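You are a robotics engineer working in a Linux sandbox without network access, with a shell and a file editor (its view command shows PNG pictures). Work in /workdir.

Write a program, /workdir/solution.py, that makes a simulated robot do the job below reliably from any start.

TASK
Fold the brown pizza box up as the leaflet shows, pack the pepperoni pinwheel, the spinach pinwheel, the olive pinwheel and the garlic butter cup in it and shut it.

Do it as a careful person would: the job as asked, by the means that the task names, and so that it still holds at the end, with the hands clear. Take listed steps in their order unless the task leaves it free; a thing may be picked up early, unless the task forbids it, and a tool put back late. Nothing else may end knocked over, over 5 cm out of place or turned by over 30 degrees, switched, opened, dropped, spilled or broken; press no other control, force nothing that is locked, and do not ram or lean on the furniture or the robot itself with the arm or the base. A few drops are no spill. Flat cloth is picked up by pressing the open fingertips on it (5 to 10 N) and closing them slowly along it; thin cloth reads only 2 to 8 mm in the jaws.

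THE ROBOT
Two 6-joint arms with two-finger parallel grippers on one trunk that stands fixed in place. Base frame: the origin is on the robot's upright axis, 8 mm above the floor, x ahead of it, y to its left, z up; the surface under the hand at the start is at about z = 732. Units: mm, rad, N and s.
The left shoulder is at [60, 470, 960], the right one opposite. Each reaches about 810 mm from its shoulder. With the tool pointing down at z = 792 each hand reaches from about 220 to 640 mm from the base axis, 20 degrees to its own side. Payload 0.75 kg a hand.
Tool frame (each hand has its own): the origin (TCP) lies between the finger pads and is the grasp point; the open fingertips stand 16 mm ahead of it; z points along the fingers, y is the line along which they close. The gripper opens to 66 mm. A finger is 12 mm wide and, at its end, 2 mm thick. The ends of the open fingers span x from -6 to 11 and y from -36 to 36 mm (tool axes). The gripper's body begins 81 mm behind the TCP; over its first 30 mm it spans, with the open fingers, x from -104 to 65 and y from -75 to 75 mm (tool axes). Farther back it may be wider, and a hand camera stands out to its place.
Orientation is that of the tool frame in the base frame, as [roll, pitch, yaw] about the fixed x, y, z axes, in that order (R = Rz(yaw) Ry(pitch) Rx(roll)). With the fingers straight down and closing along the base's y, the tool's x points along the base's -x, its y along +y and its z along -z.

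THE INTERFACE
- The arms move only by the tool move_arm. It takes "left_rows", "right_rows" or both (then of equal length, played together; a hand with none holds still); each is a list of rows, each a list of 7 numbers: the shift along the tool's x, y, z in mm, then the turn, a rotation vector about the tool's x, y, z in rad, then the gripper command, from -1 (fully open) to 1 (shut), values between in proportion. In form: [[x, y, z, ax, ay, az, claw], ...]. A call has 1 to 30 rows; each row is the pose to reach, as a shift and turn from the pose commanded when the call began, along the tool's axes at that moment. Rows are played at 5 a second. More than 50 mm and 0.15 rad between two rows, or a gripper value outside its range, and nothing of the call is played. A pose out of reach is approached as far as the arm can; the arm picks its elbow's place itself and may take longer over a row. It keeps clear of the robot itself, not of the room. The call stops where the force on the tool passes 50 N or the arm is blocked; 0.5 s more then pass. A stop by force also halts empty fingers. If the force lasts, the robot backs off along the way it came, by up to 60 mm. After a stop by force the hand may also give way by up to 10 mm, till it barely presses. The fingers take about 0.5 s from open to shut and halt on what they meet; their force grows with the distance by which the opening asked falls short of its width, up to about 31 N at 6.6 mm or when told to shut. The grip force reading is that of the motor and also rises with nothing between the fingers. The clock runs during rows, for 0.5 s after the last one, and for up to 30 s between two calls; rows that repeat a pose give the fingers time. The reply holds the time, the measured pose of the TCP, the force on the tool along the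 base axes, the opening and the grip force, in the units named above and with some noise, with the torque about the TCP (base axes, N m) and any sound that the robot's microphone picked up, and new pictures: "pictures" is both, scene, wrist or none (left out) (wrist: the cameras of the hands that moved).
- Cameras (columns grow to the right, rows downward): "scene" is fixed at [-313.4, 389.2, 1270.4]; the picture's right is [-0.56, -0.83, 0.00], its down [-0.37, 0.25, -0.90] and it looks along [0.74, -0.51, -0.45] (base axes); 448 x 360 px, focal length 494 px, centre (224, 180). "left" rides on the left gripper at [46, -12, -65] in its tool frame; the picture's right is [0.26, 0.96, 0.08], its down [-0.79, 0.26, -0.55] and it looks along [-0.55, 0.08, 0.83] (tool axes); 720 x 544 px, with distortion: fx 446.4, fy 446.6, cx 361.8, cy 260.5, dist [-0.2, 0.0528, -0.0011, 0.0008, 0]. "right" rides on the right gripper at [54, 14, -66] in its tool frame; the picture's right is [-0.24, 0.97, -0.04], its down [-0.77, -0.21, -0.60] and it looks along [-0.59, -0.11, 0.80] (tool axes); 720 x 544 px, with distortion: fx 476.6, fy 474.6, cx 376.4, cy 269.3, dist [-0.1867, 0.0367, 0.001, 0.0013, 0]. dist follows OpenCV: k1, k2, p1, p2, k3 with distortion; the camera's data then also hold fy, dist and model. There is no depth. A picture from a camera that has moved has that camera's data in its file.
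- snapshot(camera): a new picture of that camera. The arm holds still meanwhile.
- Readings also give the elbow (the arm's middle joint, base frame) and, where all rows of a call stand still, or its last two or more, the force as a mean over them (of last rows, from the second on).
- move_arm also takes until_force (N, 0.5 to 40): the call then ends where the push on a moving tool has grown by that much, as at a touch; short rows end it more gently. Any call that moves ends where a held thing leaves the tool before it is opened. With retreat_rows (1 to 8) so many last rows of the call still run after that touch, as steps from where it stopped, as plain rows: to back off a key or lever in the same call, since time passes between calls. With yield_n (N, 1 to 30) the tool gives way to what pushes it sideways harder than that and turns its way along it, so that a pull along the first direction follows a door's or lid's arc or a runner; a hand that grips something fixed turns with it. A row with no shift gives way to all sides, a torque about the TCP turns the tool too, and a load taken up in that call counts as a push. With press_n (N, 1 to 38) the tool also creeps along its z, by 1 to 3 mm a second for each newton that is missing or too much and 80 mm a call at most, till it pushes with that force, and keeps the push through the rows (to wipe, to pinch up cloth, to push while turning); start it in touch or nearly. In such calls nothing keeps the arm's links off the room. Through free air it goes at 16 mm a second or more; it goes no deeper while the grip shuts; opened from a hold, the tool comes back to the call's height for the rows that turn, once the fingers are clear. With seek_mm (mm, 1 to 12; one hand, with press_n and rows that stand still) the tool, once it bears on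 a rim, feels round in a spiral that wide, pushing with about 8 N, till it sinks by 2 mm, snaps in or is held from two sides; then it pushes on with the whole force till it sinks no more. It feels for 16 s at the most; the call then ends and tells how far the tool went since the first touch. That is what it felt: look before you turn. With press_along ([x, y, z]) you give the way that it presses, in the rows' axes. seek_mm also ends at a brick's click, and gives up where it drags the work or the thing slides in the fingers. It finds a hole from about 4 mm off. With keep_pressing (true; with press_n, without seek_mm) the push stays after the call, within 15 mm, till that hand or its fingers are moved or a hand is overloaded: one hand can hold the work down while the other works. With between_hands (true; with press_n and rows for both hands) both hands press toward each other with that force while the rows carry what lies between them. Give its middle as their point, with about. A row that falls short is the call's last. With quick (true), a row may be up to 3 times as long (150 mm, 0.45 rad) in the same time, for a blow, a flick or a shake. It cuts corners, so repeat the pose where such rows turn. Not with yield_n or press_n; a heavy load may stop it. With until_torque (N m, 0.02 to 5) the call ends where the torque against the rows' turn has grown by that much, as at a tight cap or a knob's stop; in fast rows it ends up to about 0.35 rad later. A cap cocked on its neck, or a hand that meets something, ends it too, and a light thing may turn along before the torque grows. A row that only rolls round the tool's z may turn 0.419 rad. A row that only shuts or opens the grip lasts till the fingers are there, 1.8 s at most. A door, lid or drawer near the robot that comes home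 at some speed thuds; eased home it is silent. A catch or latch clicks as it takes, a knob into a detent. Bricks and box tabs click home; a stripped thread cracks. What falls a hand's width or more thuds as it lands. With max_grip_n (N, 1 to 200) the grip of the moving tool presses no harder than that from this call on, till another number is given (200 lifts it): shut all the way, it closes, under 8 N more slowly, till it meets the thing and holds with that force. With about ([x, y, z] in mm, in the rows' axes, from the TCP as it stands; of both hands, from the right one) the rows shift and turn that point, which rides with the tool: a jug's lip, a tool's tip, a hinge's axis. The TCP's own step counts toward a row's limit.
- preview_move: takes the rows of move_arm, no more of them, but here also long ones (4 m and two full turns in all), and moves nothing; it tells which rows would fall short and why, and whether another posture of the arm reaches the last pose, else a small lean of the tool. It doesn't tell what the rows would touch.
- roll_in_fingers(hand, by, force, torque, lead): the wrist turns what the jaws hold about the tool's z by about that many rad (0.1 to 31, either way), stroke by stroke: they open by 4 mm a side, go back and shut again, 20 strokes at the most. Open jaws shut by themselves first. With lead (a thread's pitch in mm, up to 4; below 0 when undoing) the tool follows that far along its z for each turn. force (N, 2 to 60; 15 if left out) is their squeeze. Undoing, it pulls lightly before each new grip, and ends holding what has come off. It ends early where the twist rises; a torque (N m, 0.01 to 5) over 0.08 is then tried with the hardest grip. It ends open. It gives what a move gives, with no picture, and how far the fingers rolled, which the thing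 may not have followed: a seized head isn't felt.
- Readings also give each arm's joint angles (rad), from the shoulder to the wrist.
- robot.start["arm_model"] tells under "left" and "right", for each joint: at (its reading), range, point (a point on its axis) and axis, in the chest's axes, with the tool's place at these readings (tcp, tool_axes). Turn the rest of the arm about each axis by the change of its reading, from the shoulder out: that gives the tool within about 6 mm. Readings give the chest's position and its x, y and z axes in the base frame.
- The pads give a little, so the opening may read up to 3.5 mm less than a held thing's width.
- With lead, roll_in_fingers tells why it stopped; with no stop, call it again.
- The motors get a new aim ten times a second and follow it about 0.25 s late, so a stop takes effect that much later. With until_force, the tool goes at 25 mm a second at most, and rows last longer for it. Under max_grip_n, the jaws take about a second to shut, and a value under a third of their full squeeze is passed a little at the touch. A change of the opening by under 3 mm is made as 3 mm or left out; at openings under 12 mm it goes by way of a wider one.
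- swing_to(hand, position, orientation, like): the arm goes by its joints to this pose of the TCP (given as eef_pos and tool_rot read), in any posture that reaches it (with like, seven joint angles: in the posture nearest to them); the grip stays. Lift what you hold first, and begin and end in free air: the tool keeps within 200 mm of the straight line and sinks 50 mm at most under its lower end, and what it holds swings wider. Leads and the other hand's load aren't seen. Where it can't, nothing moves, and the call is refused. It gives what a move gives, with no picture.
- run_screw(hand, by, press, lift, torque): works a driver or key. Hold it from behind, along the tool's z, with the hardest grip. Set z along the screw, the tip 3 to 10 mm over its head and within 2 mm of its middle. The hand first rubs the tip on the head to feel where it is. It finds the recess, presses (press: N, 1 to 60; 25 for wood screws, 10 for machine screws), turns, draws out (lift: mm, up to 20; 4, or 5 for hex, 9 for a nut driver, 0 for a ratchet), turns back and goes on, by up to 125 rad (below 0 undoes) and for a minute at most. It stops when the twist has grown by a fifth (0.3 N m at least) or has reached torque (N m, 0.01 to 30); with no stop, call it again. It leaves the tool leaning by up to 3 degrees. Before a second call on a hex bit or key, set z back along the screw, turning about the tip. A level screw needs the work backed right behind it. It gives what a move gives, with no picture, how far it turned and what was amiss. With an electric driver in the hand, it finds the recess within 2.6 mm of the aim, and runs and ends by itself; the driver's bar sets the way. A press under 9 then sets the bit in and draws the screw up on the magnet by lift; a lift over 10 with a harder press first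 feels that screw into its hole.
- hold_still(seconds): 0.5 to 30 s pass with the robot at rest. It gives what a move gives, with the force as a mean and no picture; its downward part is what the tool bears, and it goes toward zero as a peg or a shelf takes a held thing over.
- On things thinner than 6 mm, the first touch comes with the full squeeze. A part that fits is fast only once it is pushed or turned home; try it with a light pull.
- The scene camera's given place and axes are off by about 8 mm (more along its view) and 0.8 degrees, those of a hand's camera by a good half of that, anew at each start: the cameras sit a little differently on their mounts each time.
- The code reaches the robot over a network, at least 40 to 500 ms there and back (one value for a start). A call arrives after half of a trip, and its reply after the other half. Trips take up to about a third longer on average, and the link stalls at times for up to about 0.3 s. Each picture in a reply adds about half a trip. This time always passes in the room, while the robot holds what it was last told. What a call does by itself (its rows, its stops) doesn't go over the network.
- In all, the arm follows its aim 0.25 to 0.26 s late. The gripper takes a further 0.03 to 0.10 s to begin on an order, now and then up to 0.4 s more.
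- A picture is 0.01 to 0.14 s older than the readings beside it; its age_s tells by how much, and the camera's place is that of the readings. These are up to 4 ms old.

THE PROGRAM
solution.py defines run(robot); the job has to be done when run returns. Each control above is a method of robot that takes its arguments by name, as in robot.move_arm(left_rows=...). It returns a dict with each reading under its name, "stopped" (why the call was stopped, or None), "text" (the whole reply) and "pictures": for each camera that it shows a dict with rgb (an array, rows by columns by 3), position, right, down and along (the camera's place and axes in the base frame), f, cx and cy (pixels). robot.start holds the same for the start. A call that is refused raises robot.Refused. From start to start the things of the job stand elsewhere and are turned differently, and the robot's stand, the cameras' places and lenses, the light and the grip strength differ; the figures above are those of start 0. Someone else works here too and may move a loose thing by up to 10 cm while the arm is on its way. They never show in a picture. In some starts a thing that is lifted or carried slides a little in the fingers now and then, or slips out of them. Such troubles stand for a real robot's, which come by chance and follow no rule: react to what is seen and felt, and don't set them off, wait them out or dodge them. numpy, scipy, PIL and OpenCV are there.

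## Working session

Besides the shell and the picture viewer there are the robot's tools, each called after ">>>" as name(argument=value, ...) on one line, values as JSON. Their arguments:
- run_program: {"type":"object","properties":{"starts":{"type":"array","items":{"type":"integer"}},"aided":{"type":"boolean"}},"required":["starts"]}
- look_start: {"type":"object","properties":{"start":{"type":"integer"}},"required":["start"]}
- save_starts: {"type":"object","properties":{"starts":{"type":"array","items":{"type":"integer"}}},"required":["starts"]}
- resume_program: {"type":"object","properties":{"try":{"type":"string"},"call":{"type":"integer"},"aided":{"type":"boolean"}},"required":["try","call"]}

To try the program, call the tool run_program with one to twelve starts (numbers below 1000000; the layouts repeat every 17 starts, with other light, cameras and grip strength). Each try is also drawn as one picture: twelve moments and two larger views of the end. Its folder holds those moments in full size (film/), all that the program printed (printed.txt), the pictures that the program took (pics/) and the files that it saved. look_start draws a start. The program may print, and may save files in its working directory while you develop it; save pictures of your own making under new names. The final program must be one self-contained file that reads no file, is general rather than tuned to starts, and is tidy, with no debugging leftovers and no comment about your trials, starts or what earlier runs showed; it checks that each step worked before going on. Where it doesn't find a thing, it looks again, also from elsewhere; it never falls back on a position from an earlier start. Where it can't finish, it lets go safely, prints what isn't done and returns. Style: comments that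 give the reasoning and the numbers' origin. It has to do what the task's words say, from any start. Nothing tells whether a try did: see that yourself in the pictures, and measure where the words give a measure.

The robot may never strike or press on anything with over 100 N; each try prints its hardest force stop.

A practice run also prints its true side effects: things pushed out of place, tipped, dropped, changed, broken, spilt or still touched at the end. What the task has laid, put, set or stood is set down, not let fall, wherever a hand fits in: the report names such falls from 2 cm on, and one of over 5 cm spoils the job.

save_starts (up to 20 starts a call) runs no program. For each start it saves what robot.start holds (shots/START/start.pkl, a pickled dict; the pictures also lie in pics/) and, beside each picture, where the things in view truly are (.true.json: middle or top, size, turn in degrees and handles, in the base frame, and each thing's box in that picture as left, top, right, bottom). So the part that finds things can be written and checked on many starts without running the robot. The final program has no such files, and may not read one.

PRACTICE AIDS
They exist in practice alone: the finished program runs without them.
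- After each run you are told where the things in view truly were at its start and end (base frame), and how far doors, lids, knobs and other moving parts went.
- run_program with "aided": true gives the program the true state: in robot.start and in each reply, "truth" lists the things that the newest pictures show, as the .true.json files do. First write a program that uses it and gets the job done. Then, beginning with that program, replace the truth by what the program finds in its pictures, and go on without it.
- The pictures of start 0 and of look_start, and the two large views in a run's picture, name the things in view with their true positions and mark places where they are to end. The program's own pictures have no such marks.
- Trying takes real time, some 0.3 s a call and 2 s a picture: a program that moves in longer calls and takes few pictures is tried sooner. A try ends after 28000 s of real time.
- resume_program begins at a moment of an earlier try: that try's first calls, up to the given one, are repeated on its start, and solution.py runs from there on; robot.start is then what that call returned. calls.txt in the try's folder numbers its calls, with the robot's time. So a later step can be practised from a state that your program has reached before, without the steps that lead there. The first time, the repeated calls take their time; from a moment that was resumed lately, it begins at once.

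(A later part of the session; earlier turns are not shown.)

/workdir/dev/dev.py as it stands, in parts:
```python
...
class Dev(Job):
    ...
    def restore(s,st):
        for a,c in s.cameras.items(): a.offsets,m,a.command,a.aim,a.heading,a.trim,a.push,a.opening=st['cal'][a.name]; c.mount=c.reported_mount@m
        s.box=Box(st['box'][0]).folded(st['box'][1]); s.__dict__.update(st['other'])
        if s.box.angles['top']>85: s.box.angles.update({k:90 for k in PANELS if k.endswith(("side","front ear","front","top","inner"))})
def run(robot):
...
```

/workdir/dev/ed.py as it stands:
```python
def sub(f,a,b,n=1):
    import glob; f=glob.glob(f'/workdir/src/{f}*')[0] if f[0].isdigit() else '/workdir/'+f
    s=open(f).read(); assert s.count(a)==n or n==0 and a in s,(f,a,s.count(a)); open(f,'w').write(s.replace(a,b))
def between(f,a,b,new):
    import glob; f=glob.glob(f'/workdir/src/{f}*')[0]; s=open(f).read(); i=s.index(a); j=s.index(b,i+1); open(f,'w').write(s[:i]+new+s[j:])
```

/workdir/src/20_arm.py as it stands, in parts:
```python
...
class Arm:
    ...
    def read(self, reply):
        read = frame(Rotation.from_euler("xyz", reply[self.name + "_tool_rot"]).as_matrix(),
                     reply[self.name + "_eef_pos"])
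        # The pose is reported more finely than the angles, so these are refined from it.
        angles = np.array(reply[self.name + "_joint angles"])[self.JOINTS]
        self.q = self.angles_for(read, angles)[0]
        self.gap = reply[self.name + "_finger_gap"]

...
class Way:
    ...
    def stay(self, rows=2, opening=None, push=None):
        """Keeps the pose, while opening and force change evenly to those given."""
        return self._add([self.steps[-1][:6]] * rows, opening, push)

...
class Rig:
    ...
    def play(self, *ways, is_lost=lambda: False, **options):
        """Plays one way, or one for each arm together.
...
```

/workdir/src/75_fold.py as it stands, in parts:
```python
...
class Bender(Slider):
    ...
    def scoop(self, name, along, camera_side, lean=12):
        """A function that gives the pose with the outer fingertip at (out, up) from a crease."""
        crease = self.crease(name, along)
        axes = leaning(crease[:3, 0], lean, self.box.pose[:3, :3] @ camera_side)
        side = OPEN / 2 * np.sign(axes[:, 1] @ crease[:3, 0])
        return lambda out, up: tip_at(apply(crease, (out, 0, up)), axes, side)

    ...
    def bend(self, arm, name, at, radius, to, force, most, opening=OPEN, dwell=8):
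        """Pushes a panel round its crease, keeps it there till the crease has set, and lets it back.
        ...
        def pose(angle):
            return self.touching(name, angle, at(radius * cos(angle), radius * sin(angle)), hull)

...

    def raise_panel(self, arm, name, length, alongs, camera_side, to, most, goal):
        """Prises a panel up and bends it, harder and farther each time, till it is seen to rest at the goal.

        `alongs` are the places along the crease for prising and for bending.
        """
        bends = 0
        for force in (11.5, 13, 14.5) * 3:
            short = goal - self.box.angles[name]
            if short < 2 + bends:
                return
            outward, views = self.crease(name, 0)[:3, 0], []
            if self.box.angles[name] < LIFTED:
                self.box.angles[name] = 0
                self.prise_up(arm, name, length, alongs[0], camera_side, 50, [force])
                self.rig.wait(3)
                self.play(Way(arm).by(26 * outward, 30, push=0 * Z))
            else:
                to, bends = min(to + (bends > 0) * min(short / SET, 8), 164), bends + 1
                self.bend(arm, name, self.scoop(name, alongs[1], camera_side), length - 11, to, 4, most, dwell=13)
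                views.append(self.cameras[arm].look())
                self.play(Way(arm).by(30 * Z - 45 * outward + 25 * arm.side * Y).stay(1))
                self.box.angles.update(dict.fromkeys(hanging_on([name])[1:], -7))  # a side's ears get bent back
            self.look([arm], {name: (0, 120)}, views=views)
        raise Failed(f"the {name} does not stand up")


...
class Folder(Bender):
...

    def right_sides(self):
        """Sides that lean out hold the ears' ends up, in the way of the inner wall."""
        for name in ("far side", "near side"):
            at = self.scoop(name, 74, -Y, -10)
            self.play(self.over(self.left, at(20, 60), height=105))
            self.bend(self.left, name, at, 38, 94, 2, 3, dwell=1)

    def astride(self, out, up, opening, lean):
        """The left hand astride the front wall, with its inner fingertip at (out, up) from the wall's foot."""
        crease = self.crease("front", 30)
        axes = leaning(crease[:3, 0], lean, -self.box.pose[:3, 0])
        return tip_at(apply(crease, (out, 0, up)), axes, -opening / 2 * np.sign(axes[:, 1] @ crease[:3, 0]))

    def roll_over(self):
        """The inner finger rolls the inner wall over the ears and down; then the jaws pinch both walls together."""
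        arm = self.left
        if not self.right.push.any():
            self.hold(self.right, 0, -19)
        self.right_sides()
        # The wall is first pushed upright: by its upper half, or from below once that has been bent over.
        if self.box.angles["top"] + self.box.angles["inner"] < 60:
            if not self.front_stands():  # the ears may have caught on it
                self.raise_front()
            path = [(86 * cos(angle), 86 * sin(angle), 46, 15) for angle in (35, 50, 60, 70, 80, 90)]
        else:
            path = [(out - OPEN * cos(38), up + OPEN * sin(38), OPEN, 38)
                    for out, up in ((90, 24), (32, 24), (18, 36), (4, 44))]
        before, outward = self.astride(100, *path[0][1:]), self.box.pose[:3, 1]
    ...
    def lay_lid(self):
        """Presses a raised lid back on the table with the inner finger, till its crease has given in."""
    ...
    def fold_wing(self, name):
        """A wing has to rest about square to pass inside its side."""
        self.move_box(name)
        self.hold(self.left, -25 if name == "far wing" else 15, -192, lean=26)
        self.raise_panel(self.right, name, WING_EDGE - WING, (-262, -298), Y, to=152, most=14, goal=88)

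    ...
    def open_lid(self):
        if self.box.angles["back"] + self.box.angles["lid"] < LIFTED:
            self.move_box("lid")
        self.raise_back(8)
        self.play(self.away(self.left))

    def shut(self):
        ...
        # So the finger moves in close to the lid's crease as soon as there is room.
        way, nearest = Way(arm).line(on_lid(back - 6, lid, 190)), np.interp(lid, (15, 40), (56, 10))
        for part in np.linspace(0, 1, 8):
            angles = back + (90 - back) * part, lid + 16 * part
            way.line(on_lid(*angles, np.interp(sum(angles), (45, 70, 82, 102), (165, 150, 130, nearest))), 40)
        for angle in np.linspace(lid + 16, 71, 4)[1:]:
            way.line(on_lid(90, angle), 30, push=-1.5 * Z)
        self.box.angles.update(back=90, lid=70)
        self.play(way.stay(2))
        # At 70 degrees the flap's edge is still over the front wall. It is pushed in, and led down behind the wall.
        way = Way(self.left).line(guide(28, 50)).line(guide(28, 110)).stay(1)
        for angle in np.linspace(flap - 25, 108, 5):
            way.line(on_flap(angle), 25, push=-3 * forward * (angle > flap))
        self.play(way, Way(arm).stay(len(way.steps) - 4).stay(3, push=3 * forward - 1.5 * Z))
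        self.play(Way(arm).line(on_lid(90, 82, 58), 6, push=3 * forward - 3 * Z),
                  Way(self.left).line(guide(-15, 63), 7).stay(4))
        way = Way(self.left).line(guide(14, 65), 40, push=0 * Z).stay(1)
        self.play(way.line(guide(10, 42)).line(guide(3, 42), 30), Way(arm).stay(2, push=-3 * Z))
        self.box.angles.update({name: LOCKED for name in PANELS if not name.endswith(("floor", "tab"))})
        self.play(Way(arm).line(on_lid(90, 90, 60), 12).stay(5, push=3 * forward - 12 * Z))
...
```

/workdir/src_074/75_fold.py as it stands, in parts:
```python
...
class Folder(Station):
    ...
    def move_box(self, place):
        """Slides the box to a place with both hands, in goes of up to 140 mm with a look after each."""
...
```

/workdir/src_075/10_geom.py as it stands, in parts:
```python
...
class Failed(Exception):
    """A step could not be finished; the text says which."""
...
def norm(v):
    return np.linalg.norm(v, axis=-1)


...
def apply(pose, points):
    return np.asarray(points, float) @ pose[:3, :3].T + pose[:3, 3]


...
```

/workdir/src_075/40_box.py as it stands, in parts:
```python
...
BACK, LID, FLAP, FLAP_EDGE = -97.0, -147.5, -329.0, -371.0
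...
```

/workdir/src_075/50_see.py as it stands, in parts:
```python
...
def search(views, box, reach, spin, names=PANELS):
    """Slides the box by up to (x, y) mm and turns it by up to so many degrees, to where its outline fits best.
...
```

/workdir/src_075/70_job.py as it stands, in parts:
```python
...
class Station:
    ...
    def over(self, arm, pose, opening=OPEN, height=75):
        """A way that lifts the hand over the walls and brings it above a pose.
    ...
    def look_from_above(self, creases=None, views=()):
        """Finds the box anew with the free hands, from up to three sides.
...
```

View /workdir/runs/078_start164/film.png

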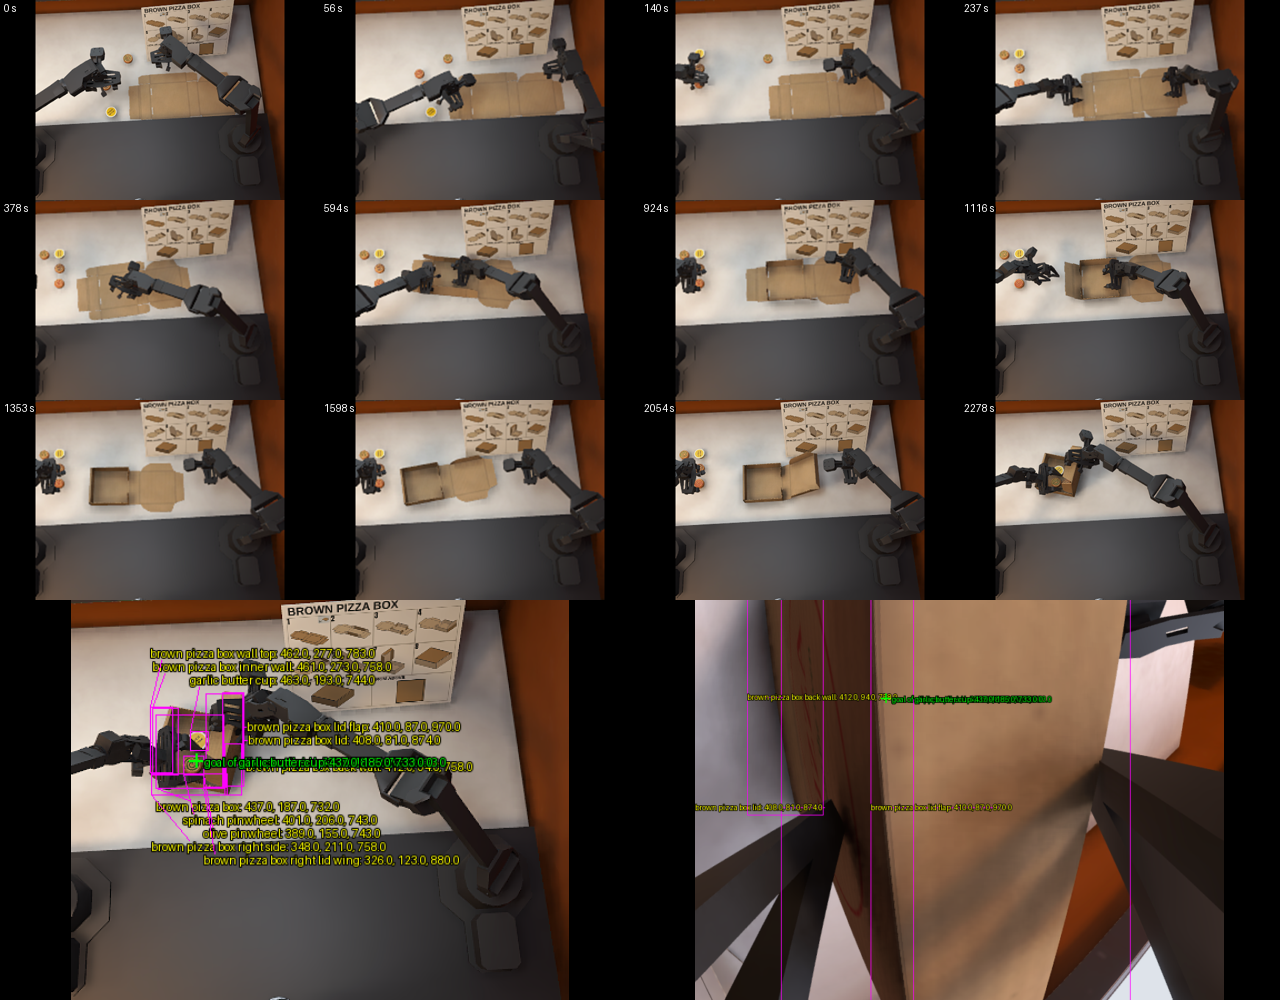

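```bash
cd /workdir; ./lg 078_164 'STEP fwing' 'STEP flap' 190 | grep -E "bend|raise_panel|walk_under|DONE" | sed -E 's/ (front|top|inner|[fn](S|FE|BE))[=?]-?[0-9]+//g' | awk '/P bend/{n++; if(n>2 && n%5) next} {print}' | head -60; grep -h "DONE pack" runs/07[45]*/printed.txt | sed -E 's/.*(back[=?])/\1/'
```

```text
[566 1469s] P walk_under:1247 r[104 -274 3] d[-1 0.5 -2.3] F[6 3 12] g65.5/0.1
[567 1473s] P walk_under:1251 r[97 -275 8] d[-0.9 -0.7 1] F[17 2 -5] g65.9/0.3 l[-28 -195 2] d[-2.4 1.6 -2] F[-17 13 26] g65.9/0.1 | fW=6
[569 1481s] P walk_under:1252 r[96 -265 9] d[-0.3 -1.2 -0.8] F[5 -6 -0] g65.9/0.1
[570 1485s] P walk_under:1261 r[83 -267 36] d[1.1 -2.9 -1.7] F[19 3 -1] g65.9/0.2 l[-28 -195 2] d[-2.6 1.1 -2.2] F[-11 13 25] g65.9/0.1 | 375 133 732 yaw -3 fW=46
[572 1490s] P raise_panel:1316 r[106 -264 38] d[-1.4 -0.1 0.9] F[-10 -5 2] g65.9/0.1 | fW=23
[573] L raise_panel:1323 n51 1.00 e[2.4 -1.1 0.1] fW:23/23
[575 1498s] P bend:1290 r[30 -298 26] d[2.9 0.3 3.6] F[7 2 5] g65.9/0.0 | 378 131 732 yaw -4 fW=133
[576 1499s] P bend:1294 r[27 -298 24] d[-0 0.2 1.1] F[2 -1 6] g65.9/0.1 | fW=141
[579 1502s] P bend:1294 r[27 -298 23] d[-0.8 0.1 0.2] F[6 2 5] g65.9/0.1
[584 1507s] P bend:1294 r[26 -298 22] d[-1.6 0 -0.7] F[2 -2 2] g65.9/0.2
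[589 1514s] P bend:1298 r[71 -296 72] d[-0.2 2.1 -1.3] F[1 2 -4] g65.9/0.1 | fW=87
[591 1515s] P raise_panel:1321 r[27 -325 105] d[-0.3 -1.7 1.2] F[7 6 -2] g65.9/0.1
[592] L raise_panel:1323 n150 1.00 e[-0.2 -1.7 0.2] fW:87/87
[594 1517s] DONE fwing
[630 1621s] P walk_under:1247 r[-107 -275 4] d[-1.6 -0.6 -1.2] F[-1 -1 8] g65.9/0.0
[631 1625s] P walk_under:1251 r[-97 -278 6] d[1.1 -2.9 -2] F[-13 -3 -6] g65.9/0.1 l[16 -190 2] d[-0.1 0.2 -1.8] F[3 10 26] g65.5/0.0 | 388 171 732 yaw 8 nW=1
[633 1633s] P walk_under:1252 r[-96 -267 8] d[0.5 -3.2 -2.1] F[-10 1 -4] g65.9/0.3 | nW=3
[634 1637s] P walk_under:1261 r[-89 -269 27] d[-7 -5.3 -11.1] F[-12 -3 -6] g65.9/0.0 l[16 -191 2] d[0.1 -0.1 -1.6] F[1 0 19] g65.9/0.0 | 386 170 732 yaw 9 nW=31
[636 1642s] P raise_panel:1316 r[-107 -264 38] d[0.8 0.2 -0.7] F[5 6 -5] g65.9/0.1 | nW=14
[637] L raise_panel:1323 n49 1.00 e[-0.4 -1.4 -0.1] fW:82/87 nW:14/14
[643 1655s] P bend:1294 r[-22 -298 25] d[5.1 -0.2 2.1] F[-1 -1 7] g65.5/0.0 | nW=150
[648 1660s] P bend:1294 r[-22 -298 25] d[5.3 -0.2 1.9] F[-3 -4 6] g65.5/0.1
[653 1666s] P bend:1298 r[-71 -295 74] d[0.2 3.2 0.5] F[2 2 -4] g65.9/0.0 | nW=89
[655 1668s] P raise_panel:1321 r[-31 -323 104] d[-0.9 -0.5 1] F[-2 -0 -5] g65.9/0.1
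[656] L raise_panel:1323 n120 0.98 e[0.3 -2 -0.1] fW:82/87 nW:90/89
[658 1670s] DONE nwing
back?37 lid=7 flap=70 fS?90 fFE?90 fBE?93 fW=96 nS=90 nFE=90 nBE=92 nW=85
back?37 lid=8 flap=71 fS?90 fFE?90 fBE?95 fW=88 nS=90 nFE=90 nBE=94 nW=88
back=39 lid=4 flap=70 fS?89 fFE?90 fBE?92 fW=90 nS=89 nFE?90 nBE=94 nW=90
back?39 lid=4 flap=72 fS?89 fFE?90 fBE?91 fW=90 nS=89 nFE=90 nBE=96 nW=86
back?37 lid=7 flap=71 fS?90 fFE?90 fBE?92 fW=91 nS=90 nFE=90 nBE=94 nW=88
back=39 lid=4 flap=74 fS?90 fFE?90 fBE?94 fW=89 nS=90 nFE?90 nBE=94 nW=90
back=37 lid=7 flap=69 fS?90 fFE?90 fBE?93 fW=93 nS=90 nFE?90 nBE=95 nW=91
back?38 lid=7 flap=70 fS?90 fFE?90 fBE?94 fW=86 nS=90 nFE=90 nBE=94 nW=87
back?38 lid=3 flap=71 fS?90 fFE?90 fBE?90 fW=93 nS=90 nFE=90 nBE=92 nW=90
back?38 lid=6 flap=72 fS?89 fFE?90 fBE?94 fW=92 nS=89 nFE=90 nBE=96 nW=98
back?37 lid=7 flap=71 fS?90 fFE?90 fBE?94 fW=86 nS=90 nFE=90 nBE=95 nW=89
back?39 lid=4 flap=72 fS?90 fFE?90 fBE?94 fW=92 nS=90 nFE=90 nBE=97 nW=85
```

```bash
cd /workdir && cat > dev/t_wing.py <<'E'
import glob,re,sys
for d in sorted(sum((glob.glob('/workdir/runs/'+a) for a in sys.argv[1:]),[])):
    L=open(d+'/printed.txt').read().split('\n')
    for k,done in (('fW','DONE fwing'),('nW','DONE nwing')):
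        on=False; last=None; o=[]; st=''
        for l in L:
            if l.startswith('STEP'): st=l.split()[1]
            if 'STEP shut' in l: break
            on|=done in l
            m=re.search(' '+k+r'=(-?\d+)',l)
            if on and m and (last is None or abs(int(m[1])-last)>1): last=int(m[1]); o.append(f"{last}"+('' if done in l else f"({st}:{l.split()[3]})"))
        if o: print(d[-12:].replace('_start','_'),k,*o)
E
python3 dev/t_wing.py '07[458]*'; grep -hE "L raise_panel.* n[SW]:-?[0-9]+/(-?[0-9]|[1-4][0-9])( |$)" runs/07[458]*/printed.txt | grep -oE "n[SW]:-?[0-9]+/-?[0-9]+" | tr '\n' ' '
```

```text
074_123 fW 96
074_123 nW 85
074_141 fW 88
074_141 nW 88
074_143 fW 90
074_143 nW 90
074_147 fW 90
074_147 nW 86
074_149 fW 91
074_149 nW 89
074_150 fW 89
074_150 nW 90
074_151 fW 93
074_151 nW 91
075_136 fW 86
075_136 nW 87
075_138 fW 93
075_138 nW 90
075_139 fW 92
075_139 nW 98
075_142 fW 86
075_142 nW 89
075_144 fW 92
075_144 nW 85
078_164 fW 87
078_164 nW 89 81(flap:slide:1160)
nS:19/21 nW:20/17 nS:24/22 nS:21/22 nW:17/19 nW:19/20 nS:19/19 nW:2/1 nW:1/1 nW:17/16 nS:22/23 nW:12/16 nS:23/22 nW:16/16 nS:25/24 nW:18/16 nS:21/20 nW:17/18 nS:23/22 nS:23/22 nW:-2/0 nW:0/3 nW:2/4 nW:2/4 nW:1/4 nW:2/4 nW:1/4 nW:2/4 nW:1/5 nW:15/17 nS:24/22 nW:10/14 nS:23/23 nS:22/21 nW:20/19 nS:21/21 nW:15/16 nS:21/22 nW:14/14 
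```

```bash
cd /workdir && ./lg 078_164 'DONE nwing' 'DONE flap' 190 | grep -v "P bend" | head -34; grep -c "slide:1160" runs/078_start164/printed.txt; sed -n 1158,1161p solution.py
```

```text
[658 1670s] DONE nwing | 386 170 732 yaw 9 inner=88 flap=1 fS=89 fBE=93 fW=87 nS=89 nBE=94 nW=89
STEP flap call 658
[659 1674s] P move_box:1181 l[1 -1 98] d[0.9 -0.6 -0.2] F[6 -4 -3] g65.9/0.1 | 386 171 732 yaw 9 top=91 lid=2
[660 1676s] P move_box:1181 r[-2 -261 98] d[-1.8 -0.8 -0.7] F[-7 -5 0] g65.9/0.0
[662] L move_box:1182 n165 0.87 e[0.9 -2.2 -0.9] fW:82/87
[663 1680s] P slide:1154 l[-0 1 3] d[-0.3 0.6 -1.1] F[-2 2 10] g65.5/0.1 r[-1 -259 1] d[-0.6 0.8 -2.1] F[3 2 7] g65.9/0.0 | 386 170 732 yaw 9 front=89
[664 1683s] P slide:1160 l[-0 8 3] d[-1.8 0 -0.8] F[-4 2 5] g65.5/0.0 r[-36 -250 2] d[0.1 -0.7 -1] F[6 3 -3] g65.9/0.0 | 386 173 732 yaw 7 nW=81
[666 1693s] P slide:1164 l[-42 152 181] d[-2.2 0.3 -0.1] F[6 -3 -1] g65.9/0.1 r[-32 -508 181] d[0.1 -0.2 0.6] F[6 4 -1] g65.9/0.1 | 385 173 732 yaw 7 nW=80
[670] L move_box:1185 n510 0.93 e[0.8 -2.8 0.3] nW:90/80
[672 1710s] P move_box:1181 l[-1 1 100] d[-0.6 0.6 1.7] F[-4 3 2] g65.9/0.0
[674 1719s] P move_box:1181 r[0 -261 102] d[0.3 -0.9 3.5] F[3 1 2] g65.9/0.1 | 386 173 732 yaw 7
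[676] L move_box:1182 n166 0.79 e[0.9 -1.9 -1] nW:90/80
[677 1723s] P slide:1154 l[-0 0 3] d[-0.4 0.3 -1] F[-0 1 8] g65.5/0.1 r[-2 -262 1] d[-1.9 -2.5 -2] F[-6 -6 12] g65.5/0.1
[678 1726s] P slide:1160 l[1 7 3] d[-0.9 0.8 -0.7] F[-6 3 6] g65.5/0.2 r[-32 -253 2] d[-0.9 -0.9 -1] F[4 3 -3] g65.9/0.0 | 386 176 732 yaw 6
[680 1735s] P slide:1164 l[-44 149 181] d[-2.3 -1 0] F[6 -3 -1] g65.9/0.0 r[-26 -510 180] d[0.6 -0.3 -0.5] F[5 4 -0] g65.9/0.1
[684] L move_box:1185 n511 0.93 e[0.7 -2.7 0.3] nW:90/80
[686 1753s] P move_box:1181 l[0 3 100] d[0.1 2.7 1.4] F[-3 2 1] g65.9/0.0
[688 1762s] P move_box:1181 r[-1 -260 102] d[-1.1 0.4 3.5] F[2 1 3] g65.9/0.1
[690] L move_box:1182 n166 0.78 e[1 -1.9 -0.9] nW:90/80
[691 1766s] P slide:1154 l[-1 1 3] d[-0.8 0.5 -1.2] F[-8 6 16] g65.9/0.0 r[-1 -258 1] d[-1.4 1.7 -2] F[4 2 8] g65.9/0.0 | 385 176 732 yaw 6
[692 1769s] P slide:1160 l[0 5 3] d[-1.1 1 -0.8] F[-4 2 4] g65.9/0.0 r[-24 -256 2] d[0.3 -1.3 -0.8] F[4 3 -3] g65.9/0.1 | 386 176 732 yaw 5
[694 1778s] P slide:1164 l[-43 150 178] d[-1.6 -0.9 -2.5] F[4 -4 -2] g65.9/0.2 r[-25 -509 181] d[2.2 0.4 -0] F[6 3 -0] g65.9/0.1
[698] L move_box:1185 n502 0.94 e[0.8 -2.5 0.2] nW:90/80
[700 1795s] P move_box:1181 l[-2 0 100] d[-1.9 0.1 1.3] F[-4 3 2] g65.9/0.1 | 386 177 732 yaw 5
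[702 1804s] P move_box:1181 r[-1 -259 100] d[-0.7 1.3 1.4] F[2 2 3] g65.9/0.1
[704] L move_box:1182 n164 0.80 e[0.9 -1.9 -0.9] nW:90/80
[705 1808s] P slide:1154 l[-2 1 3] d[-1.6 1.3 -1] F[-6 4 11] g65.5/0.1 r[-1 -259 1] d[-1.2 0.9 -1.9] F[-1 -1 10] g65.9/0.1 | 385 177 732 yaw 5
[706 1811s] P slide:1160 l[-0 4 3] d[-1.6 1.6 -1] F[-5 4 6] g65.5/0.1 r[-20 -259 2] d[0.2 -2.3 -1.4] F[6 3 -2] g65.9/0.0 | 386 177 732 yaw 4
[708 1820s] P slide:1164 l[-40 149 180] d[1.3 -1.5 -0.8] F[5 -3 -0] g65.9/0.0 r[-27 -509 181] d[0.2 -0.3 0.4] F[6 3 -1] g65.9/0.1
[712] L move_box:1185 n501 0.94 e[0.3 -2.3 0.4] nW:90/80
[714 1840s] P move_box:1181 l[14 65 101] d[-0.5 -0.6 2.3] F[1 0 3] g65.9/0.0
[715 1846s] P move_box:1181 r[16 -338 100] d[0.8 -0.2 1.3] F[2 1 3] g65.9/0.1
[717] L move_box:1182 n117 0.93 e[-0.3 -2.1 1] nW:90/80
[718 1849s] P slide:1154 l[15 76 15] d[0.2 -0.1 1.7] F[2 -1 3] g65.9/0.0 r[14 -351 1] d[-0.6 -2.7 -2.5] F[-0 -0 5] g65.9/0.0
12
                        .by(2.5 * Z, 2, push=-6 * outward[arm]) for arm, pose in poses.items()))
            poses = {arm: arm.pose(arm.aim) for arm in arms}
        self.play(*(Way(arm).stay(3, push=arm.push + 3 * unit((path[-1] @ pose - pose)[:3, 3]))
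                    .through([step @ pose for step in path]).stay(2).by(gap * outward[arm], 30, push=arm.push / 3)
```

```bash
cd /workdir && grep -E "P slide:1164|STEP" runs/075_start164/printed.txt runs/078_start164/printed.txt -h | sed -E 's/.*\| ([-0-9]+ [-0-9]+) [0-9]+ yaw (-?[0-9]+).*/(\1 \2)/; s/STEP (\w+).*/\1/' | cut -c1-30 | tr '\n' ' '; echo; for s in 136 139 142 144; do grep -E "P slide:1154|STEP" runs/075_start$s/printed.txt -h | sed -E 's/.*\| ([-0-9]+ [-0-9]+) [0-9]+ yaw (-?[0-9]+).*/(\1 \2)/; s/STEP (\w+).*/\1/' | cut -c1-30 | tr '\n' ' '; echo; done; ./lg 078_164 '\[714' 'DONE flap' 190 | head -12; cat src/80_pack.py | sed -n 120,199p
```

```text
begin clear centre fside nside ffe nfe fbe nbe front front (400 -18 1) roll back (381 94 -1) (375 123 -2) (373 133 -2) fwing nwing (390 167 6) (388 172 8) flap (385 173 7) (386 176 6) (386 176 5) (386 177 4) (390 179 -1) open (386 68 -0) pack shut 
begin clear centre (356 -4 -1) (367 108 3) fside nside (423 19 -10) ffe (410 61 -3) (399 57 -2) nfe fbe (373 -50 -2) nbe (406 -50 2) front (400 -9 0) roll back (375 126 -1) fwing nwing (386 174 9) flap (391 177 1) open (390 71 -0) pack shut 
begin clear centre (367 -59 -2) (371 79 2) (369 106 3) fside nside (418 22 -10) ffe (405 59 -3) nfe fbe (372 -48 -3) nbe (409 -48 1) front (405 -8 1) roll back (380 136 -3) (370 139 -2) fwing nwing (390 172 9) flap (386 179 2) open (392 77 -1) pack shut 
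begin clear centre (338 -27 -1) (361 85 2) (364 99 3) fside nside (414 23 -9) ffe (410 52 -6) (406 55 -5) (401 55 -4) nfe fbe (374 -45 -3) (366 -51 -3) nbe (394 -54 -0) front (397 -19 -0) roll back (377 102 -2) (370 130 -4) fwing nwing (387 166 6) (385 167 8) flap (385 172 4) (387 172 1) open (388 79 -1) (387 67 -2) pack shut 
begin clear centre (384 -15 -5) (369 103 3) fside nside (419 17 -10) ffe (421 59 -8) (416 57 -6) (401 58 -3) nfe fbe (370 -49 -3) nbe (404 -50 1) front (402 -8 -0) roll back (374 126 -2) fwing nwing (389 172 8) flap (389 177 0) open (387 76 -1) pack shut 
[714 1840s] P move_box:1181 l[14 65 101] d[-0.5 -0.6 2.3] F[1 0 3] g65.9/0.0 | 386 177 732 yaw 4 front=89 top=91 inner=88 flap=1 fS=89 fBE=93 nS=89 nBE=94
[715 1846s] P move_box:1181 r[16 -338 100] d[0.8 -0.2 1.3] F[2 1 3] g65.9/0.1 | lid=2 fW=87 nW=80
[717] L move_box:1182 n117 0.93 e[-0.3 -2.1 1] nW:90/80
[718 1849s] P slide:1154 l[15 76 15] d[0.2 -0.1 1.7] F[2 -1 3] g65.9/0.0 r[14 -351 1] d[-0.6 -2.7 -2.5] F[-0 -0 5] g65.9/0.0
[719 1853s] P slide:1157 l[13 63 19] d[-1.6 -2.6 1.3] F[0 6 -4] g65.9/0.1 r[15 -341 3] d[-0.3 -2.5 -0.4] F[4 -7 -3] g65.9/0.0 | 387 174 734 yaw 5 tilt 1 front=90
[720 1856s] P slide:1160 l[21 74 19] d[-0.1 -2.6 1.6] F[6 -3 -3] g65.9/0.0 r[-9 -343 4] d[0.4 3.5 0.8] F[7 6 -4] g65.9/0.1 | 390 179 733 yaw -1 front=89
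[721 1861s] P slide:1164 l[-35 152 182] d[0.3 0.2 0.9] F[6 -4 -2] g65.9/0.1 r[-42 -509 181] d[1.3 -1.2 -0.2] F[6 3 -0] g65.9/0.0
[725] L move_box:1185 n508 0.93 e[0.2 -2 0.3] fW:81/87 nW:90/80
[728 1878s] P hold:1123 r[-36 -510 181] d[0.5 -1.8 0.1] F[-5 -2 -2] g65.9/0.0 | nFE=90
[729 1882s] P hold:1124 l[9 -185 74] d[-1.1 -1.4 0.9] F[-5 6 2] g65.9/0.1 | 390 179 732 yaw -1 back=1
[730] L hold:1125 n184 0.62 e[-0.6 1 0.4] fW:81/87 nW:90/80
[731 1885s] P hold:1126 l[10 -184 2] d[-0.1 -0.1 -1.9] F[-1 2 27] g65.9/0.1 | 390 180 735 yaw 0 tilt 1

        try:
            for pose in route:
                if not is_lost():
                    level = abs(pose[2, 3] - Way(arm).end[2, 3]) < 15
                    self.play(Way(arm).line(pose, 150 if level else 45), is_lost=is_lost)
        except Failed:  # the piece goes back to where it lay, rather than being let fall
            self.rig.anchor()
            self.play(self.over(arm, grasp, 0, 65).line(grasp, 45), is_lost=is_lost)
        parted = Way(arm).end
        self.play(Way(arm).stay(1, opening=OPEN).stay(2).line(self.lifted(parted, 70)))
        return parted

    def draw_nearer(self, index):
        """Draws a piece that lies too far out to be lifted over the table, toward the nearer arm."""
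        source = self.food[index]
        arm = min(self.arms, key=lambda arm: norm(arm.points[0] - source))
        inward = unit((arm.points[0] - source) * LEVEL)

        def grasp(short, lean=48):  # leaning any more, the hand's body would meet the table
            return tip_at(source + short * inward + 6 * Z, leaning(inward, lean, inward))

        # Taken more than 20 mm short of its middle, the piece would be squeezed away.
        short = next((short for short in range(-10, 21, 2) if arm.solve(grasp(short))[1] < 2.5), None)
        if short is None or any(norm(source + 130 * inward - other) < 85 for other in self.others(index)):
            raise Failed("a piece lies where neither hand can take it")
        self.find_piece(arm, index, grasp(short + 6, 36))
        if norm(self.food[index] - source) < 12:
            parted = self.carry(arm, grasp(short), [grasp(short + 60, 40)])
            self.food[index] = (apply(parted, TIP) - short * inward) * LEVEL + source[2] * Z
            self.find_piece(arm, index, grasp(60, 30))

    def bring(self, index, targets):
        """Takes a piece to one of these places, and looks for it after each carry till it is seen there.

        What only the right hand reaches is first put between the hands.
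        """
        between = [vec(x, y, self.table) for y in (20, 70, 120, 250) for x in (370, 450)]
        between = [p for p in between if apply(inverse(self.box.pose), p)[1] > FRONT + 70
                   and all(norm(p - other) > 76 for other in self.others(index))]
        for _ in range(10):
            source = self.food[index]
            if any(norm((source - target) * LEVEL) < 10 for target in targets):
                return
            arm, plan = self.left, self.plan_carry(self.left, index, targets)
            if plan is None:
                arm, plan = self.right, self.plan_carry(self.right, index, between)
            if plan is None:
                self.draw_nearer(index)
                continue
            grasp, route, target = plan
            self.find_piece(arm, index, grasp)
            moved = self.food[index] - source
            if norm(moved) < 8:
                parted = self.carry(arm, shift(moved) @ grasp, [shift(moved) @ route[0]] + route[1:])
                self.food[index] = apply(parted, TIP) * LEVEL + target[2] * Z
                self.find_piece(arm, index, parted)
        raise Failed("a piece does not stay in the hand")

    def clear_table(self):
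        views = () if self.food else self.surveys[0][1]
        self.food = self.search_food(lambda found: len(found) >= PIECES, views)[:PIECES]
        # The nearer pieces go first, as the hand leans over their places to reach the farther ones.
        self.food.sort(key=lambda foot: min(norm(foot - arm.points[0]) for arm in self.arms))
        for index in range(PIECES):
            self.bring(index, [vec(x, y, self.table) for x, y in PARKING])
        self.play(*(self.away(arm) for arm in self.arms), max_grip_n=FULL_GRIP)

    def pack(self):
        self.food.sort(key=lambda foot: foot[1])
        for index in range(PIECES):
            self.bring(index, apply(self.box.pose, IN_THE_BOX))
        self.look_from_above()
        self.food = self.search_food(lambda found: len(found) >= PIECES,
                                     self.view_from(self.left, self.box.pose[:3, 3], 0, 120, 400))
        inside = [foot for foot in self.food if self.box.off_floor(foot) < 0]
        if len(inside) < PIECES:
            raise Failed("not all the food is in the box")
```

```bash
cd /workdir; for d in runs/07[45]*; do grep -A6 "STEP shut" $d/printed.txt | grep "P shut" | sed -n 3p | sed -E 's/  +/ /g; s/\|.*(lid=[0-9]+).*/\1/' | cut -c1-130; done
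```

```text
[705 1837s] P shut:1419 r[ 1. -355. 144.] d[0.6 0.3 0.1] F[ 2. -0. 3.] g64.0/0.0 lid=7
[690 1706s] P shut:1419 r[ 1. -355. 143.] d[ 1.1 0.5 -0.6] F[ 2. -2. 3.] g66.0/0.1 lid=8
[729 1881s] P shut:1419 r[ -1. -358. 139.] d[-0.6 0.1 -1.2] F[ 1. -1. 3.] g66.1/0.1 lid=4
[780 2113s] P shut:1419 r[ 0. -359. 139.] d[ 0.4 -0.5 -0.9] F[ 1. -1. 2.] g65.9/0.1 lid=4
[794 1989s] P shut:1419 r[ -0. -354. 143.] d[-0.1 1.3 -1.5] F[ 1. -1. 3.] g66.0/0.1 lid=7
[768 1952s] P shut:1419 r[ -2. -356. 140.] d[-1.6 1.7 -0.3] F[ 1. -0. 3.] g65.8/0.0 lid=4
[733 1793s] P shut:1419 r[ -0. -355. 145.] d[-0.4 -0. 0.7] F[ 2. -0. 3.] g65.8/0.0 lid=7
[694 1978s] P shut:1558 r[ -0. -353. 145.] d[-0.5 0.7 -0.7] F[ 2. -1. 3.] g66.0/0.1 lid=7
[909 2676s] P shut:1558 r[ -0. -361. 135.] d[-0. -0.5 -1.5] F[2. 0. 3.] g66.0/0.0 lid=3
[733 1839s] P shut:1558 r[ 1. -356. 143.] d[ 0.8 -0.6 -1.1] F[ 2. -0. 2.] g65.5/0.1 lid=6
[812 2102s] P shut:1558 r[ 0. -355. 141.] d[ 0.5 0.7 -1.8] F[1. 0. 2.] g66.0/0.0 lid=7
[737 1883s] P shut:1558 r[ 1. -356. 139.] d[ 0.6 2.6 -0.2] F[ 1. -2. 3.] g66.0/0.1 lid=4
```

```bash
cd /workdir && for d in runs/07[45]*; do grep -A12 "STEP shut" $d/printed.txt | grep "P shut" | sed -n 4,6p | sed -E 's/  +/ /g; s/.* r\[[^]]*\] (d\[[^]]*\] F\[[^]]*\]).*\|.*(lid[=?][0-9]+).*/\1 \2 |/' | tr '\n' ' '; echo; done | grep .
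```

```text
d[ 1.4 -0.3 0. ] F[-4. -5. 4.] lid=69 | d[ 0.8 -0.6 -2. ] F[-2. -7. 4.] lid=71 | d[ 0. -0.1 1. ] F[ -6. -10. 7.] lid=79 | 
d[ 2.3 -0.2 0.4] F[-5. -5. 3.] lid=68 | d[ 1.4 -0.1 -2.1] F[-6. -9. 3.] lid=72 | d[ 1.3 -0.2 -0.6] F[-4. -9. 5.] lid=81 | 
d[ 2. -1.6 -0.8] F[-3. -6. 4.] lid=67 | d[-0.6 -0.1 -1.6] F[-6. -9. 3.] lid=76 | d[-0.3 0.6 -0.5] F[-5. -9. 4.] lid=84 | 
d[ 1.7 -1.1 -0. ] F[-4. -6. 6.] lid=67 | d[-0.3 -1. -2.1] F[-5. -9. 4.] lid=75 | d[-0.5 1.1 1.2] F[-5. -8. 5.] lid=78 | 
d[2.3 0.6 0.4] F[-3. -6. 3.] lid=68 | d[ 1.9 0.3 -1.8] F[-3. -8. 5.] lid=72 | d[ 1.6 0.3 -0. ] F[ -3. -10. 5.] lid=80 | 
d[ 4.3 0.1 -0.5] F[-4. -6. 4.] lid=71 | d[ 4.2 -0.2 -1.1] F[-2. -8. 5.] lid=73 | d[3.4 0.4 2.5] F[ -4. -10. 5.] lid=78 | 
d[1.1 0.2 3. ] F[-3. -5. 4.] lid=66 | d[0.8 1.4 1.9] F[-5. -8. 4.] lid=67 | d[-0.6 1.2 2.3] F[-5. -8. 6.] lid=77 | 
d[1.5 1.3 0.7] F[-4. -4. 5.] lid=67 | d[ 0.9 0.9 -1.3] F[-0. -5. 4.] lid=70 | d[0.7 0.7 1.1] F[-4. -9. 6.] lid=78 | 
d[ 0.9 -1.3 -1.3] F[-4. -6. 4.] lid=69 | d[ 1.3 -1.3 -3.5] F[ -6. -11. 3.] lid=78 | d[-0.1 -1.4 -1.8] F[-4. -9. 4.] lid=86 | 
d[ 1.7 -2.3 0.1] F[-4. -6. 4.] lid=69 | d[ 1. -1.7 -2.6] F[ -6. -10. 4.] lid=78 | d[ 0.9 -0.2 -0.1] F[ -6. -12. 7.] lid=82 | 
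d[ 1.4 -0.3 -0. ] F[-5. -5. 4.] lid=68 | d[ 0.9 0. -1.4] F[ -5. -10. 4.] lid=71 | d[ 0.9 -0.9 -0. ] F[ -6. -12. 6.] lid=80 | 
d[ 1.7 -0.3 1.3] F[-5. -8. 6.] lid=68 | d[1.7 0.6 0.1] F[ -4. -10. 5.] lid=70 | d[1.3 1.4 2.6] F[-4. -8. 5.] lid=77 | 
```

```bash
cd /workdir && python3 - <<'E'
exec(open('/workdir/dev/ed.py').read())
sub('72','''                self.look_from_above()
                last_goes += part == 1
                if norm(begin + move - self.box.pose[:3, 3]) > 15 + 0.4 * norm(move) or last_goes == 4:
''','''                meant = self.box.pose
                self.look_from_above()
                missed = max(norm(apply(meant, end) - apply(self.box.pose, end)) for end in (0 * Y, FLAP * Y))
                last_goes += part == 1
                if missed > 10 + 0.3 * (norm(move) + 5 * abs(spin)) or last_goes == 3:
''')
between('75','    def right_sides(self):','    def astride(','')
sub('75','''    def raise_panel(self, arm,''','''    def straighten(self, arm, kind, along, camera_side, to):
        """A crease's friction leaves a wall 8 degrees of play; this nudges both of a kind to the inner end of it."""
        for name in ("far " + kind, "near " + kind):
            at = self.scoop(name, along, camera_side, -10)
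            self.play(self.over(arm, at(20, 60), height=105))
            self.bend(arm, name, at, 38 if kind == "side" else 30, to, 2, 3, dwell=1)

    def raise_panel(self, arm,''')
sub('75','''        self.right_sides()
''','''        self.straighten(arm, "side", 74, -Y, 94)  # leaning out, they hold the ears' ends up in the inner wall's way
''')
sub('75','''            self.move_box("lid")
''','''            self.move_box("lid")
            self.lay_lid()
            self.straighten(self.right, "wing", -280, Y, 100)  # a finger may have brushed them
''')
sub('75','to=152, most=14, goal=88','to=154, most=14, goal=89')
sub('75','''        self.play(way.stay(2))
        # At 70''','''        self.play(way.stay(2))
        if norm(arm.lag) > 12:  # a free lid holds the finger back by under 5 mm
            raise Failed("the wings do not pass inside the box")
        # At 70''')
s=open('dev/dev.py').read()
s=s.replace("        if s.box.angles['top']>85: s.box","        s.surveys=[(None,[])]; s.rig.clicked=s.box.angles['top']>85\n        if s.box.angles['top']>85: s.box")
open('dev/dev.py','w').write(s)
E
sed -n '/def raise_front/,/def roll_over/p' src/75_fold.py | tail -22; awk 'length>120{print FILENAME": "FNR}' src/*.py; ./mk centre-open,shut && ./win 2>&1 | grep -A1 -E "^(open|nside|nwing)" | cut -c1-200; CMD=18 ./mock 2>&1 | grep -E "cmd|FAIL|Error" | head -20
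```

```text
        self.hold(self.right, 0, -19)
        if is_flat and not self.prise_up(arm, "front", INNER_EDGE - FRONT, 0, -X, 17, (11, 12.5, 14, 15.5)):
            raise Failed("the finger keeps slipping off the front wall")
        at, inward = self.scoop("front", 0, -X, 38), -self.box.pose[:3, 1]
        way = Way(arm) if is_flat else self.over(arm, at(125, 8)).line(at(125, 8)).line(at(95, 8), 40)
        way.line(at(99 * cos(32), 99 * sin(32)), 35, push=inward)
        # The tip goes in low while the edge rides up the finger; dragged along the inner wall, it would curl it over.
        for out, up in ((68, 7), (34, 8), (30, 24)):
            way.line(at(out, up), 50).stay(1)
        self.play(way.line(at(18, 36), 40, push=3 * inward).line(at(HALF_CARD, 40), 40, push=5 * inward))
        self.rig.wait(8)
        self.play(Way(arm).line(at(60, 60), 70, push=0 * Z).line(at(140, 80)))
        if not self.front_stands():
            raise Failed("the front wall does not stay up")

    def astride(self, out, up, opening, lean):
        """The left hand astride the front wall, with its inner fingertip at (out, up) from the wall's foot."""
        crease = self.crease("front", 30)
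        axes = leaning(crease[:3, 0], lean, -self.box.pose[:3, 0])
        return tip_at(apply(crease, (out, 0, up)), axes, -opening / 2 * np.sign(axes[:, 1] @ crease[:3, 0]))

    def roll_over(self):
nside 420.0 20.0 -11 [(82, 'r:hold'), (23, 'l:raise_panel'), (45, 'r:hold')] best 420.0 20.0 -11 [82, 23, 45]
    joint (0.07, 5, 'l:walk_under', -1, -1, 1)
--
nwing 386.0 170.0 9 [(57, 'l:hold'), (17, 'r:raise_panel'), (40, 'l:hold')] best 386.0 170.0 9 [57, 17, 40]
    joint (0.04, 5, 'r:walk_under', -1, 1, -1)
--
open 388.0 70.0 -1 [(52, 'r:raise_back'), (53, 'r:bend'), (28, 'r:walk_under')] best 388.0 70.0 -1 [52, 53, 28]
    joint (0.48, 1, 'l:hold', 1, -1, -1)
```

```bash
cd /workdir && ./mk all 075_137 fbe 075_140 back 075_138 fwing 075_164 nbe
```

```text
resume runs/075_start137 359
resume runs/075_start140 498
resume runs/075_start138 575
resume runs/075_start164 420
```

>>> resume_program(try="075_start137", call=359, aided=true)

```text
start 137: the program ran to its end; ended at 2099 s after 404 calls; force stops 0; side effects: none; picture: runs/079_start137/film.png
truly, at the start (base frame, mm): brown pizza box middle [345.0, -270.0, 751.0], turned 179.0 degrees; pepperoni pinwheel middle [613.0, -96.0, 760.0], turned 67.0 degrees; brown pizza box inside top [345.0, -272.0, 753.0], turned 179.0 degrees; spinach pinwheel middle [459.0, 129.0, 760.0], turned -42.0 degrees; olive pinwheel middle [411.0, -7.0, 760.0], turned -5.0 degrees; garlic butter cup middle [283.0, -8.0, 760.0], turned 86.0 degrees; brown pizza box left side middle [462.0, -273.0, 751.0], turned to 0.0 degrees (shut 90.0, open 0.0); brown pizza box inner wall middle [348.0, -91.0, 751.0], turned to 0.0 degrees (shut 90.0, open 0.0); brown pizza box back wall middle [342.0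, -392.0, 751.0], turned to -0.0 degrees (shut 90.0, open 0.0); brown pizza box left back ear middle [459.0, -394.0, 751.0], turned to 0.0 degrees (shut 90.0, open 0.0); brown pizza box front wall middle [347.0, -148.0, 751.0], turned to -0.0 degrees (shut 90.0, open 0.0); brown pizza box wall top middle [348.0, -119.0, 751.0], turned to -0.0 degrees (shut 90.0, open 0.0); brown pizza box left front ear middle [464.0, -150.0, 751.0], turned to -0.0 degrees (shut 90.0, open 0.0); brown pizza box right side middle [228.0, -268.0, 751.0], turned to 0.0 degrees (shut 90.0, open 0.0); brown pizza box right front ear middle [230.0, -145.0, 751.0], turned to -0.0 degrees (shut 90.0, open 0.0); brown pizza box right back ear middle [225.0, -390.0, 751.0], turned to 0.0 degrees (shut 90.0, open 0.0)
truly, at the end (base frame, mm): brown pizza box wall top middle [389.0, 158.0, 803.0], turned to 89.4 degrees (shut 90.0, open 0.0); brown pizza box front wall middle [389.0, 162.0, 777.0], turned to 89.4 degrees (shut 90.0, open 0.0); brown pizza box inner wall middle [389.0, 155.0, 777.0], turned to 89.8 degrees (shut 90.0, open 0.0); brown pizza box lid flap middle [389.0, 151.0, 775.0], turned to 88.3 degrees (shut 90.0, open 0.0); brown pizza box lid middle [389.0, 60.0, 799.0], turned to 91.9 degrees (shut 90.0, open 0.0); brown pizza box right side middle [297.0, 65.0, 777.0], turned to 89.5 degrees (shut 90.0, open 0.0); brown pizza box right lid wing middle [303.0, 63.0, 779.0], turned to 92.1 degrees (shut 90.0, open 0.0); brown pizza box left lid wing middle [476.0, 63.0, 779.0], turned to 90.3 degrees (shut 90.0, open 0.0); brown pizza box left side middle [481.0, 65.0, 777.0], turned to 89.5 degrees (shut 90.0, open 0.0); brown pizza box back wall middle [389.0, -32.0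, 777.0], turned to 90.1 degrees (shut 90.0, open 0.0); pizza box leaflet middle [711.0, -353.0, 883.0], turned -92.0 degrees
truly, parts that move: brown pizza box left side turns from 90 (shut) to 0 (open) degrees: 0 at the start, 0 to 141.6 on the way, 89.5 at the end; brown pizza box inner wall turns from 90 (shut) to 0 (open) degrees: 0 at the start, -0.2 to 110.3 on the way, 89.8 at the end; brown pizza box back wall turns from 90 (shut) to 0 (open) degrees: -0 at the start, -0 to 90.6 on the way, 90.1 at the end; brown pizza box left back ear turns from 90 (shut) to 0 (open) degrees: 0 at the start, -14.6 to 158.8 on the way, 90.9 at the end; brown pizza box front wall turns from 90 (shut) to 0 (open) degrees: -0 at the start, -0 to 91.5 on the way, 89.4 at the end; brown pizza box wall top turns from 90 (shut) to 0 (open) degrees: -0 at the start, -0.2 to 90.3 on the way, 89.4 at the end; brown pizza box left front ear turns from 90 (shut) to 0 (open) degrees: -0 at the start, -14.7 to 147.3 on the way, 89.6 at the end; brown pizza box right side turns from 90 (shut) to 0 (open) degrees: 0 at the start, 0 to 142.7 on the way, 89.5 at the end
```

```bash
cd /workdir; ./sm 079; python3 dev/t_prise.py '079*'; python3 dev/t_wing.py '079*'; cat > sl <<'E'
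#!/bin/bash
# ./sl run : where the box was after each slide (e = edge mode)
for d in runs/$1*; do echo -n "${d:5}: "; python3 - $d <<'P'
import re,sys
o=[];n=0;last=''
for l in open(sys.argv[1]+'/printed.txt'):
    if 'P slide' in l: n+=1; last=l
    elif not l.startswith('   #'):
        if n:
            m=re.search(r'\| (\S+ \S+) \d+ yaw (\S+)',last); o.append(('e' if n==4 else '')+(f'({m[1]} {m[2]})' if m else '()')); n=0
        if l.startswith('STEP'): o.append(l.split()[1])
print(*o[2:-2])
P
done
E
chmod +x sl; ./sl 079; ./lg 079_137 'STEP nbe' 'DONE nbe' 200 | grep slide; ./lg 079_137 'STEP open' 'DONE open' 200 | grep -E "slide|bend|straighten"
```

```text
== runs/079_start137 [763 2099s] END | 389 65 751 yaw 0 tilt -1 front=89 top=89 inner=90 back=90 lid=92 flap=88 fS=90 fFE?90 fBE?91 fW=90 nS=90 nFE?90 nBE?91 nW=92
079_137 fW 0.6/3.9>6,6|nW -0.1/1.3>2,4|flap 0.6/0.3>0,3
079_137 fW 90 107(open:bend:1292) 111(open:bend:1296) 90(open:bend:1300)
079_137 nW 92 103(open:bend:1292) 107(open:bend:1296) 92(open:bend:1300)
079_start137: front e(402 -9 0) roll back e(375 128 -2) fwing nwing e(387 173 10) flap e(393 177 -0) open e(389 65 -0)
[366 962s] P slide:1154 l[13 181 -1] d[-1.6 1.5 -4] F[2 -2 8] g63.8/0.2 r[15 -349 3] d[-0 -1.1 -0.1] F[-1 -0 12] g65.5/0.1
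[367 966s] P slide:1157 l[13 170 -0] d[-1.7 0.3 -1.6] F[2 6 -3] g65.3/4.1 r[14 -339 4] d[-1.1 -1.1 -1.7] F[-2 -10 -6] g65.9/1.2 | 370 -51 752 yaw -3
[368 970s] P slide:1160 l[38 176 2] d[-1.2 -4.8 0.8] F[6 -6 -2] g64.0/0.0 r[75 -342 6] d[-0.4 3.6 0.7] F[5 1 -3] g65.7/0.0 | 410 -52 752 yaw 1
[369 974s] P slide:1164 l[-45 379 160] d[-0.5 -0.9 -0.5] F[7 -3 -1] g64.0/0.0 r[-59 -280 161] d[0.3 0.1 -0.5] F[6 3 -0] g65.7/0.1 | fBE=94 nBE=-6
[639 1713s] P slide:1154 l[14 88 12] d[-0.9 0.7 -1.3] F[2 -1 3] g65.7/0.0 r[15 -321 7] d[0.1 -0.6 0.3] F[-2 -1 12] g65.3/0.0 | inner=89
[640 1717s] P slide:1157 l[14 62 14] d[-1 -3.9 -0.3] F[1 4 -3] g65.9/0.6 r[15 -297 10] d[-0.3 1.3 0.1] F[1 -6 -3] g65.9/0.9 | 394 173 753 yaw 0 tilt 1 front=90 back=1 lid=4
[641 1723s] P slide:1160 l[10 -22 15] d[-0.7 -4.2 1.2] F[6 -5 -2] g65.7/0.0 r[8 -423 10] d[1.4 2.8 0.6] F[5 3 -4] g65.7/0.1 | 389 65 751 yaw -0 front=89 inner=90 back=2
[642 1728s] P slide:1164 l[-37 257 160] d[-0.2 0 -0.7] F[5 -3 -2] g65.7/0.1 r[-35 -405 160] d[0.6 -1.7 -0.9] F[4 2 -2] g65.7/0.1
[654 1763s] P straighten:1307 r[74 -279 105] d[0.3 1.1 1.1] F[1 1 3] g65.7/0.0
[655 1766s] P bend:1292 r[52 -279 25] d[1.6 0.7 0.5] F[10 5 -2] g65.9/1.4 | fW=107
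[656 1768s] P bend:1296 r[51 -279 25] d[0.6 0.7 0.7] F[10 4 -3] g65.9/1.4 | fW=111
[657 1770s] P bend:1300 r[80 -281 73] d[0.9 -0.8 -0.5] F[-1 -0 -4] g65.7/0.0 | top=89 fW=90
[658 1773s] P straighten:1307 r[-73 -280 103] d[0.6 -0.3 -0.2] F[6 5 -2] g65.7/0.1
[659 1776s] P bend:1292 r[-51 -281 23] d[-1.4 -0.6 -0.8] F[-7 -2 2] g65.9/1.6 | nW=103
[660 1777s] P bend:1296 r[-50 -281 24] d[-0.2 -0.6 -0.6] F[-8 -2 1] g65.9/0.7 | nW=107
[661 1780s] P bend:1300 r[-71 -280 72] d[0.2 0.2 -1.3] F[-1 0 -5] g65.7/0.1 | nW=92
```

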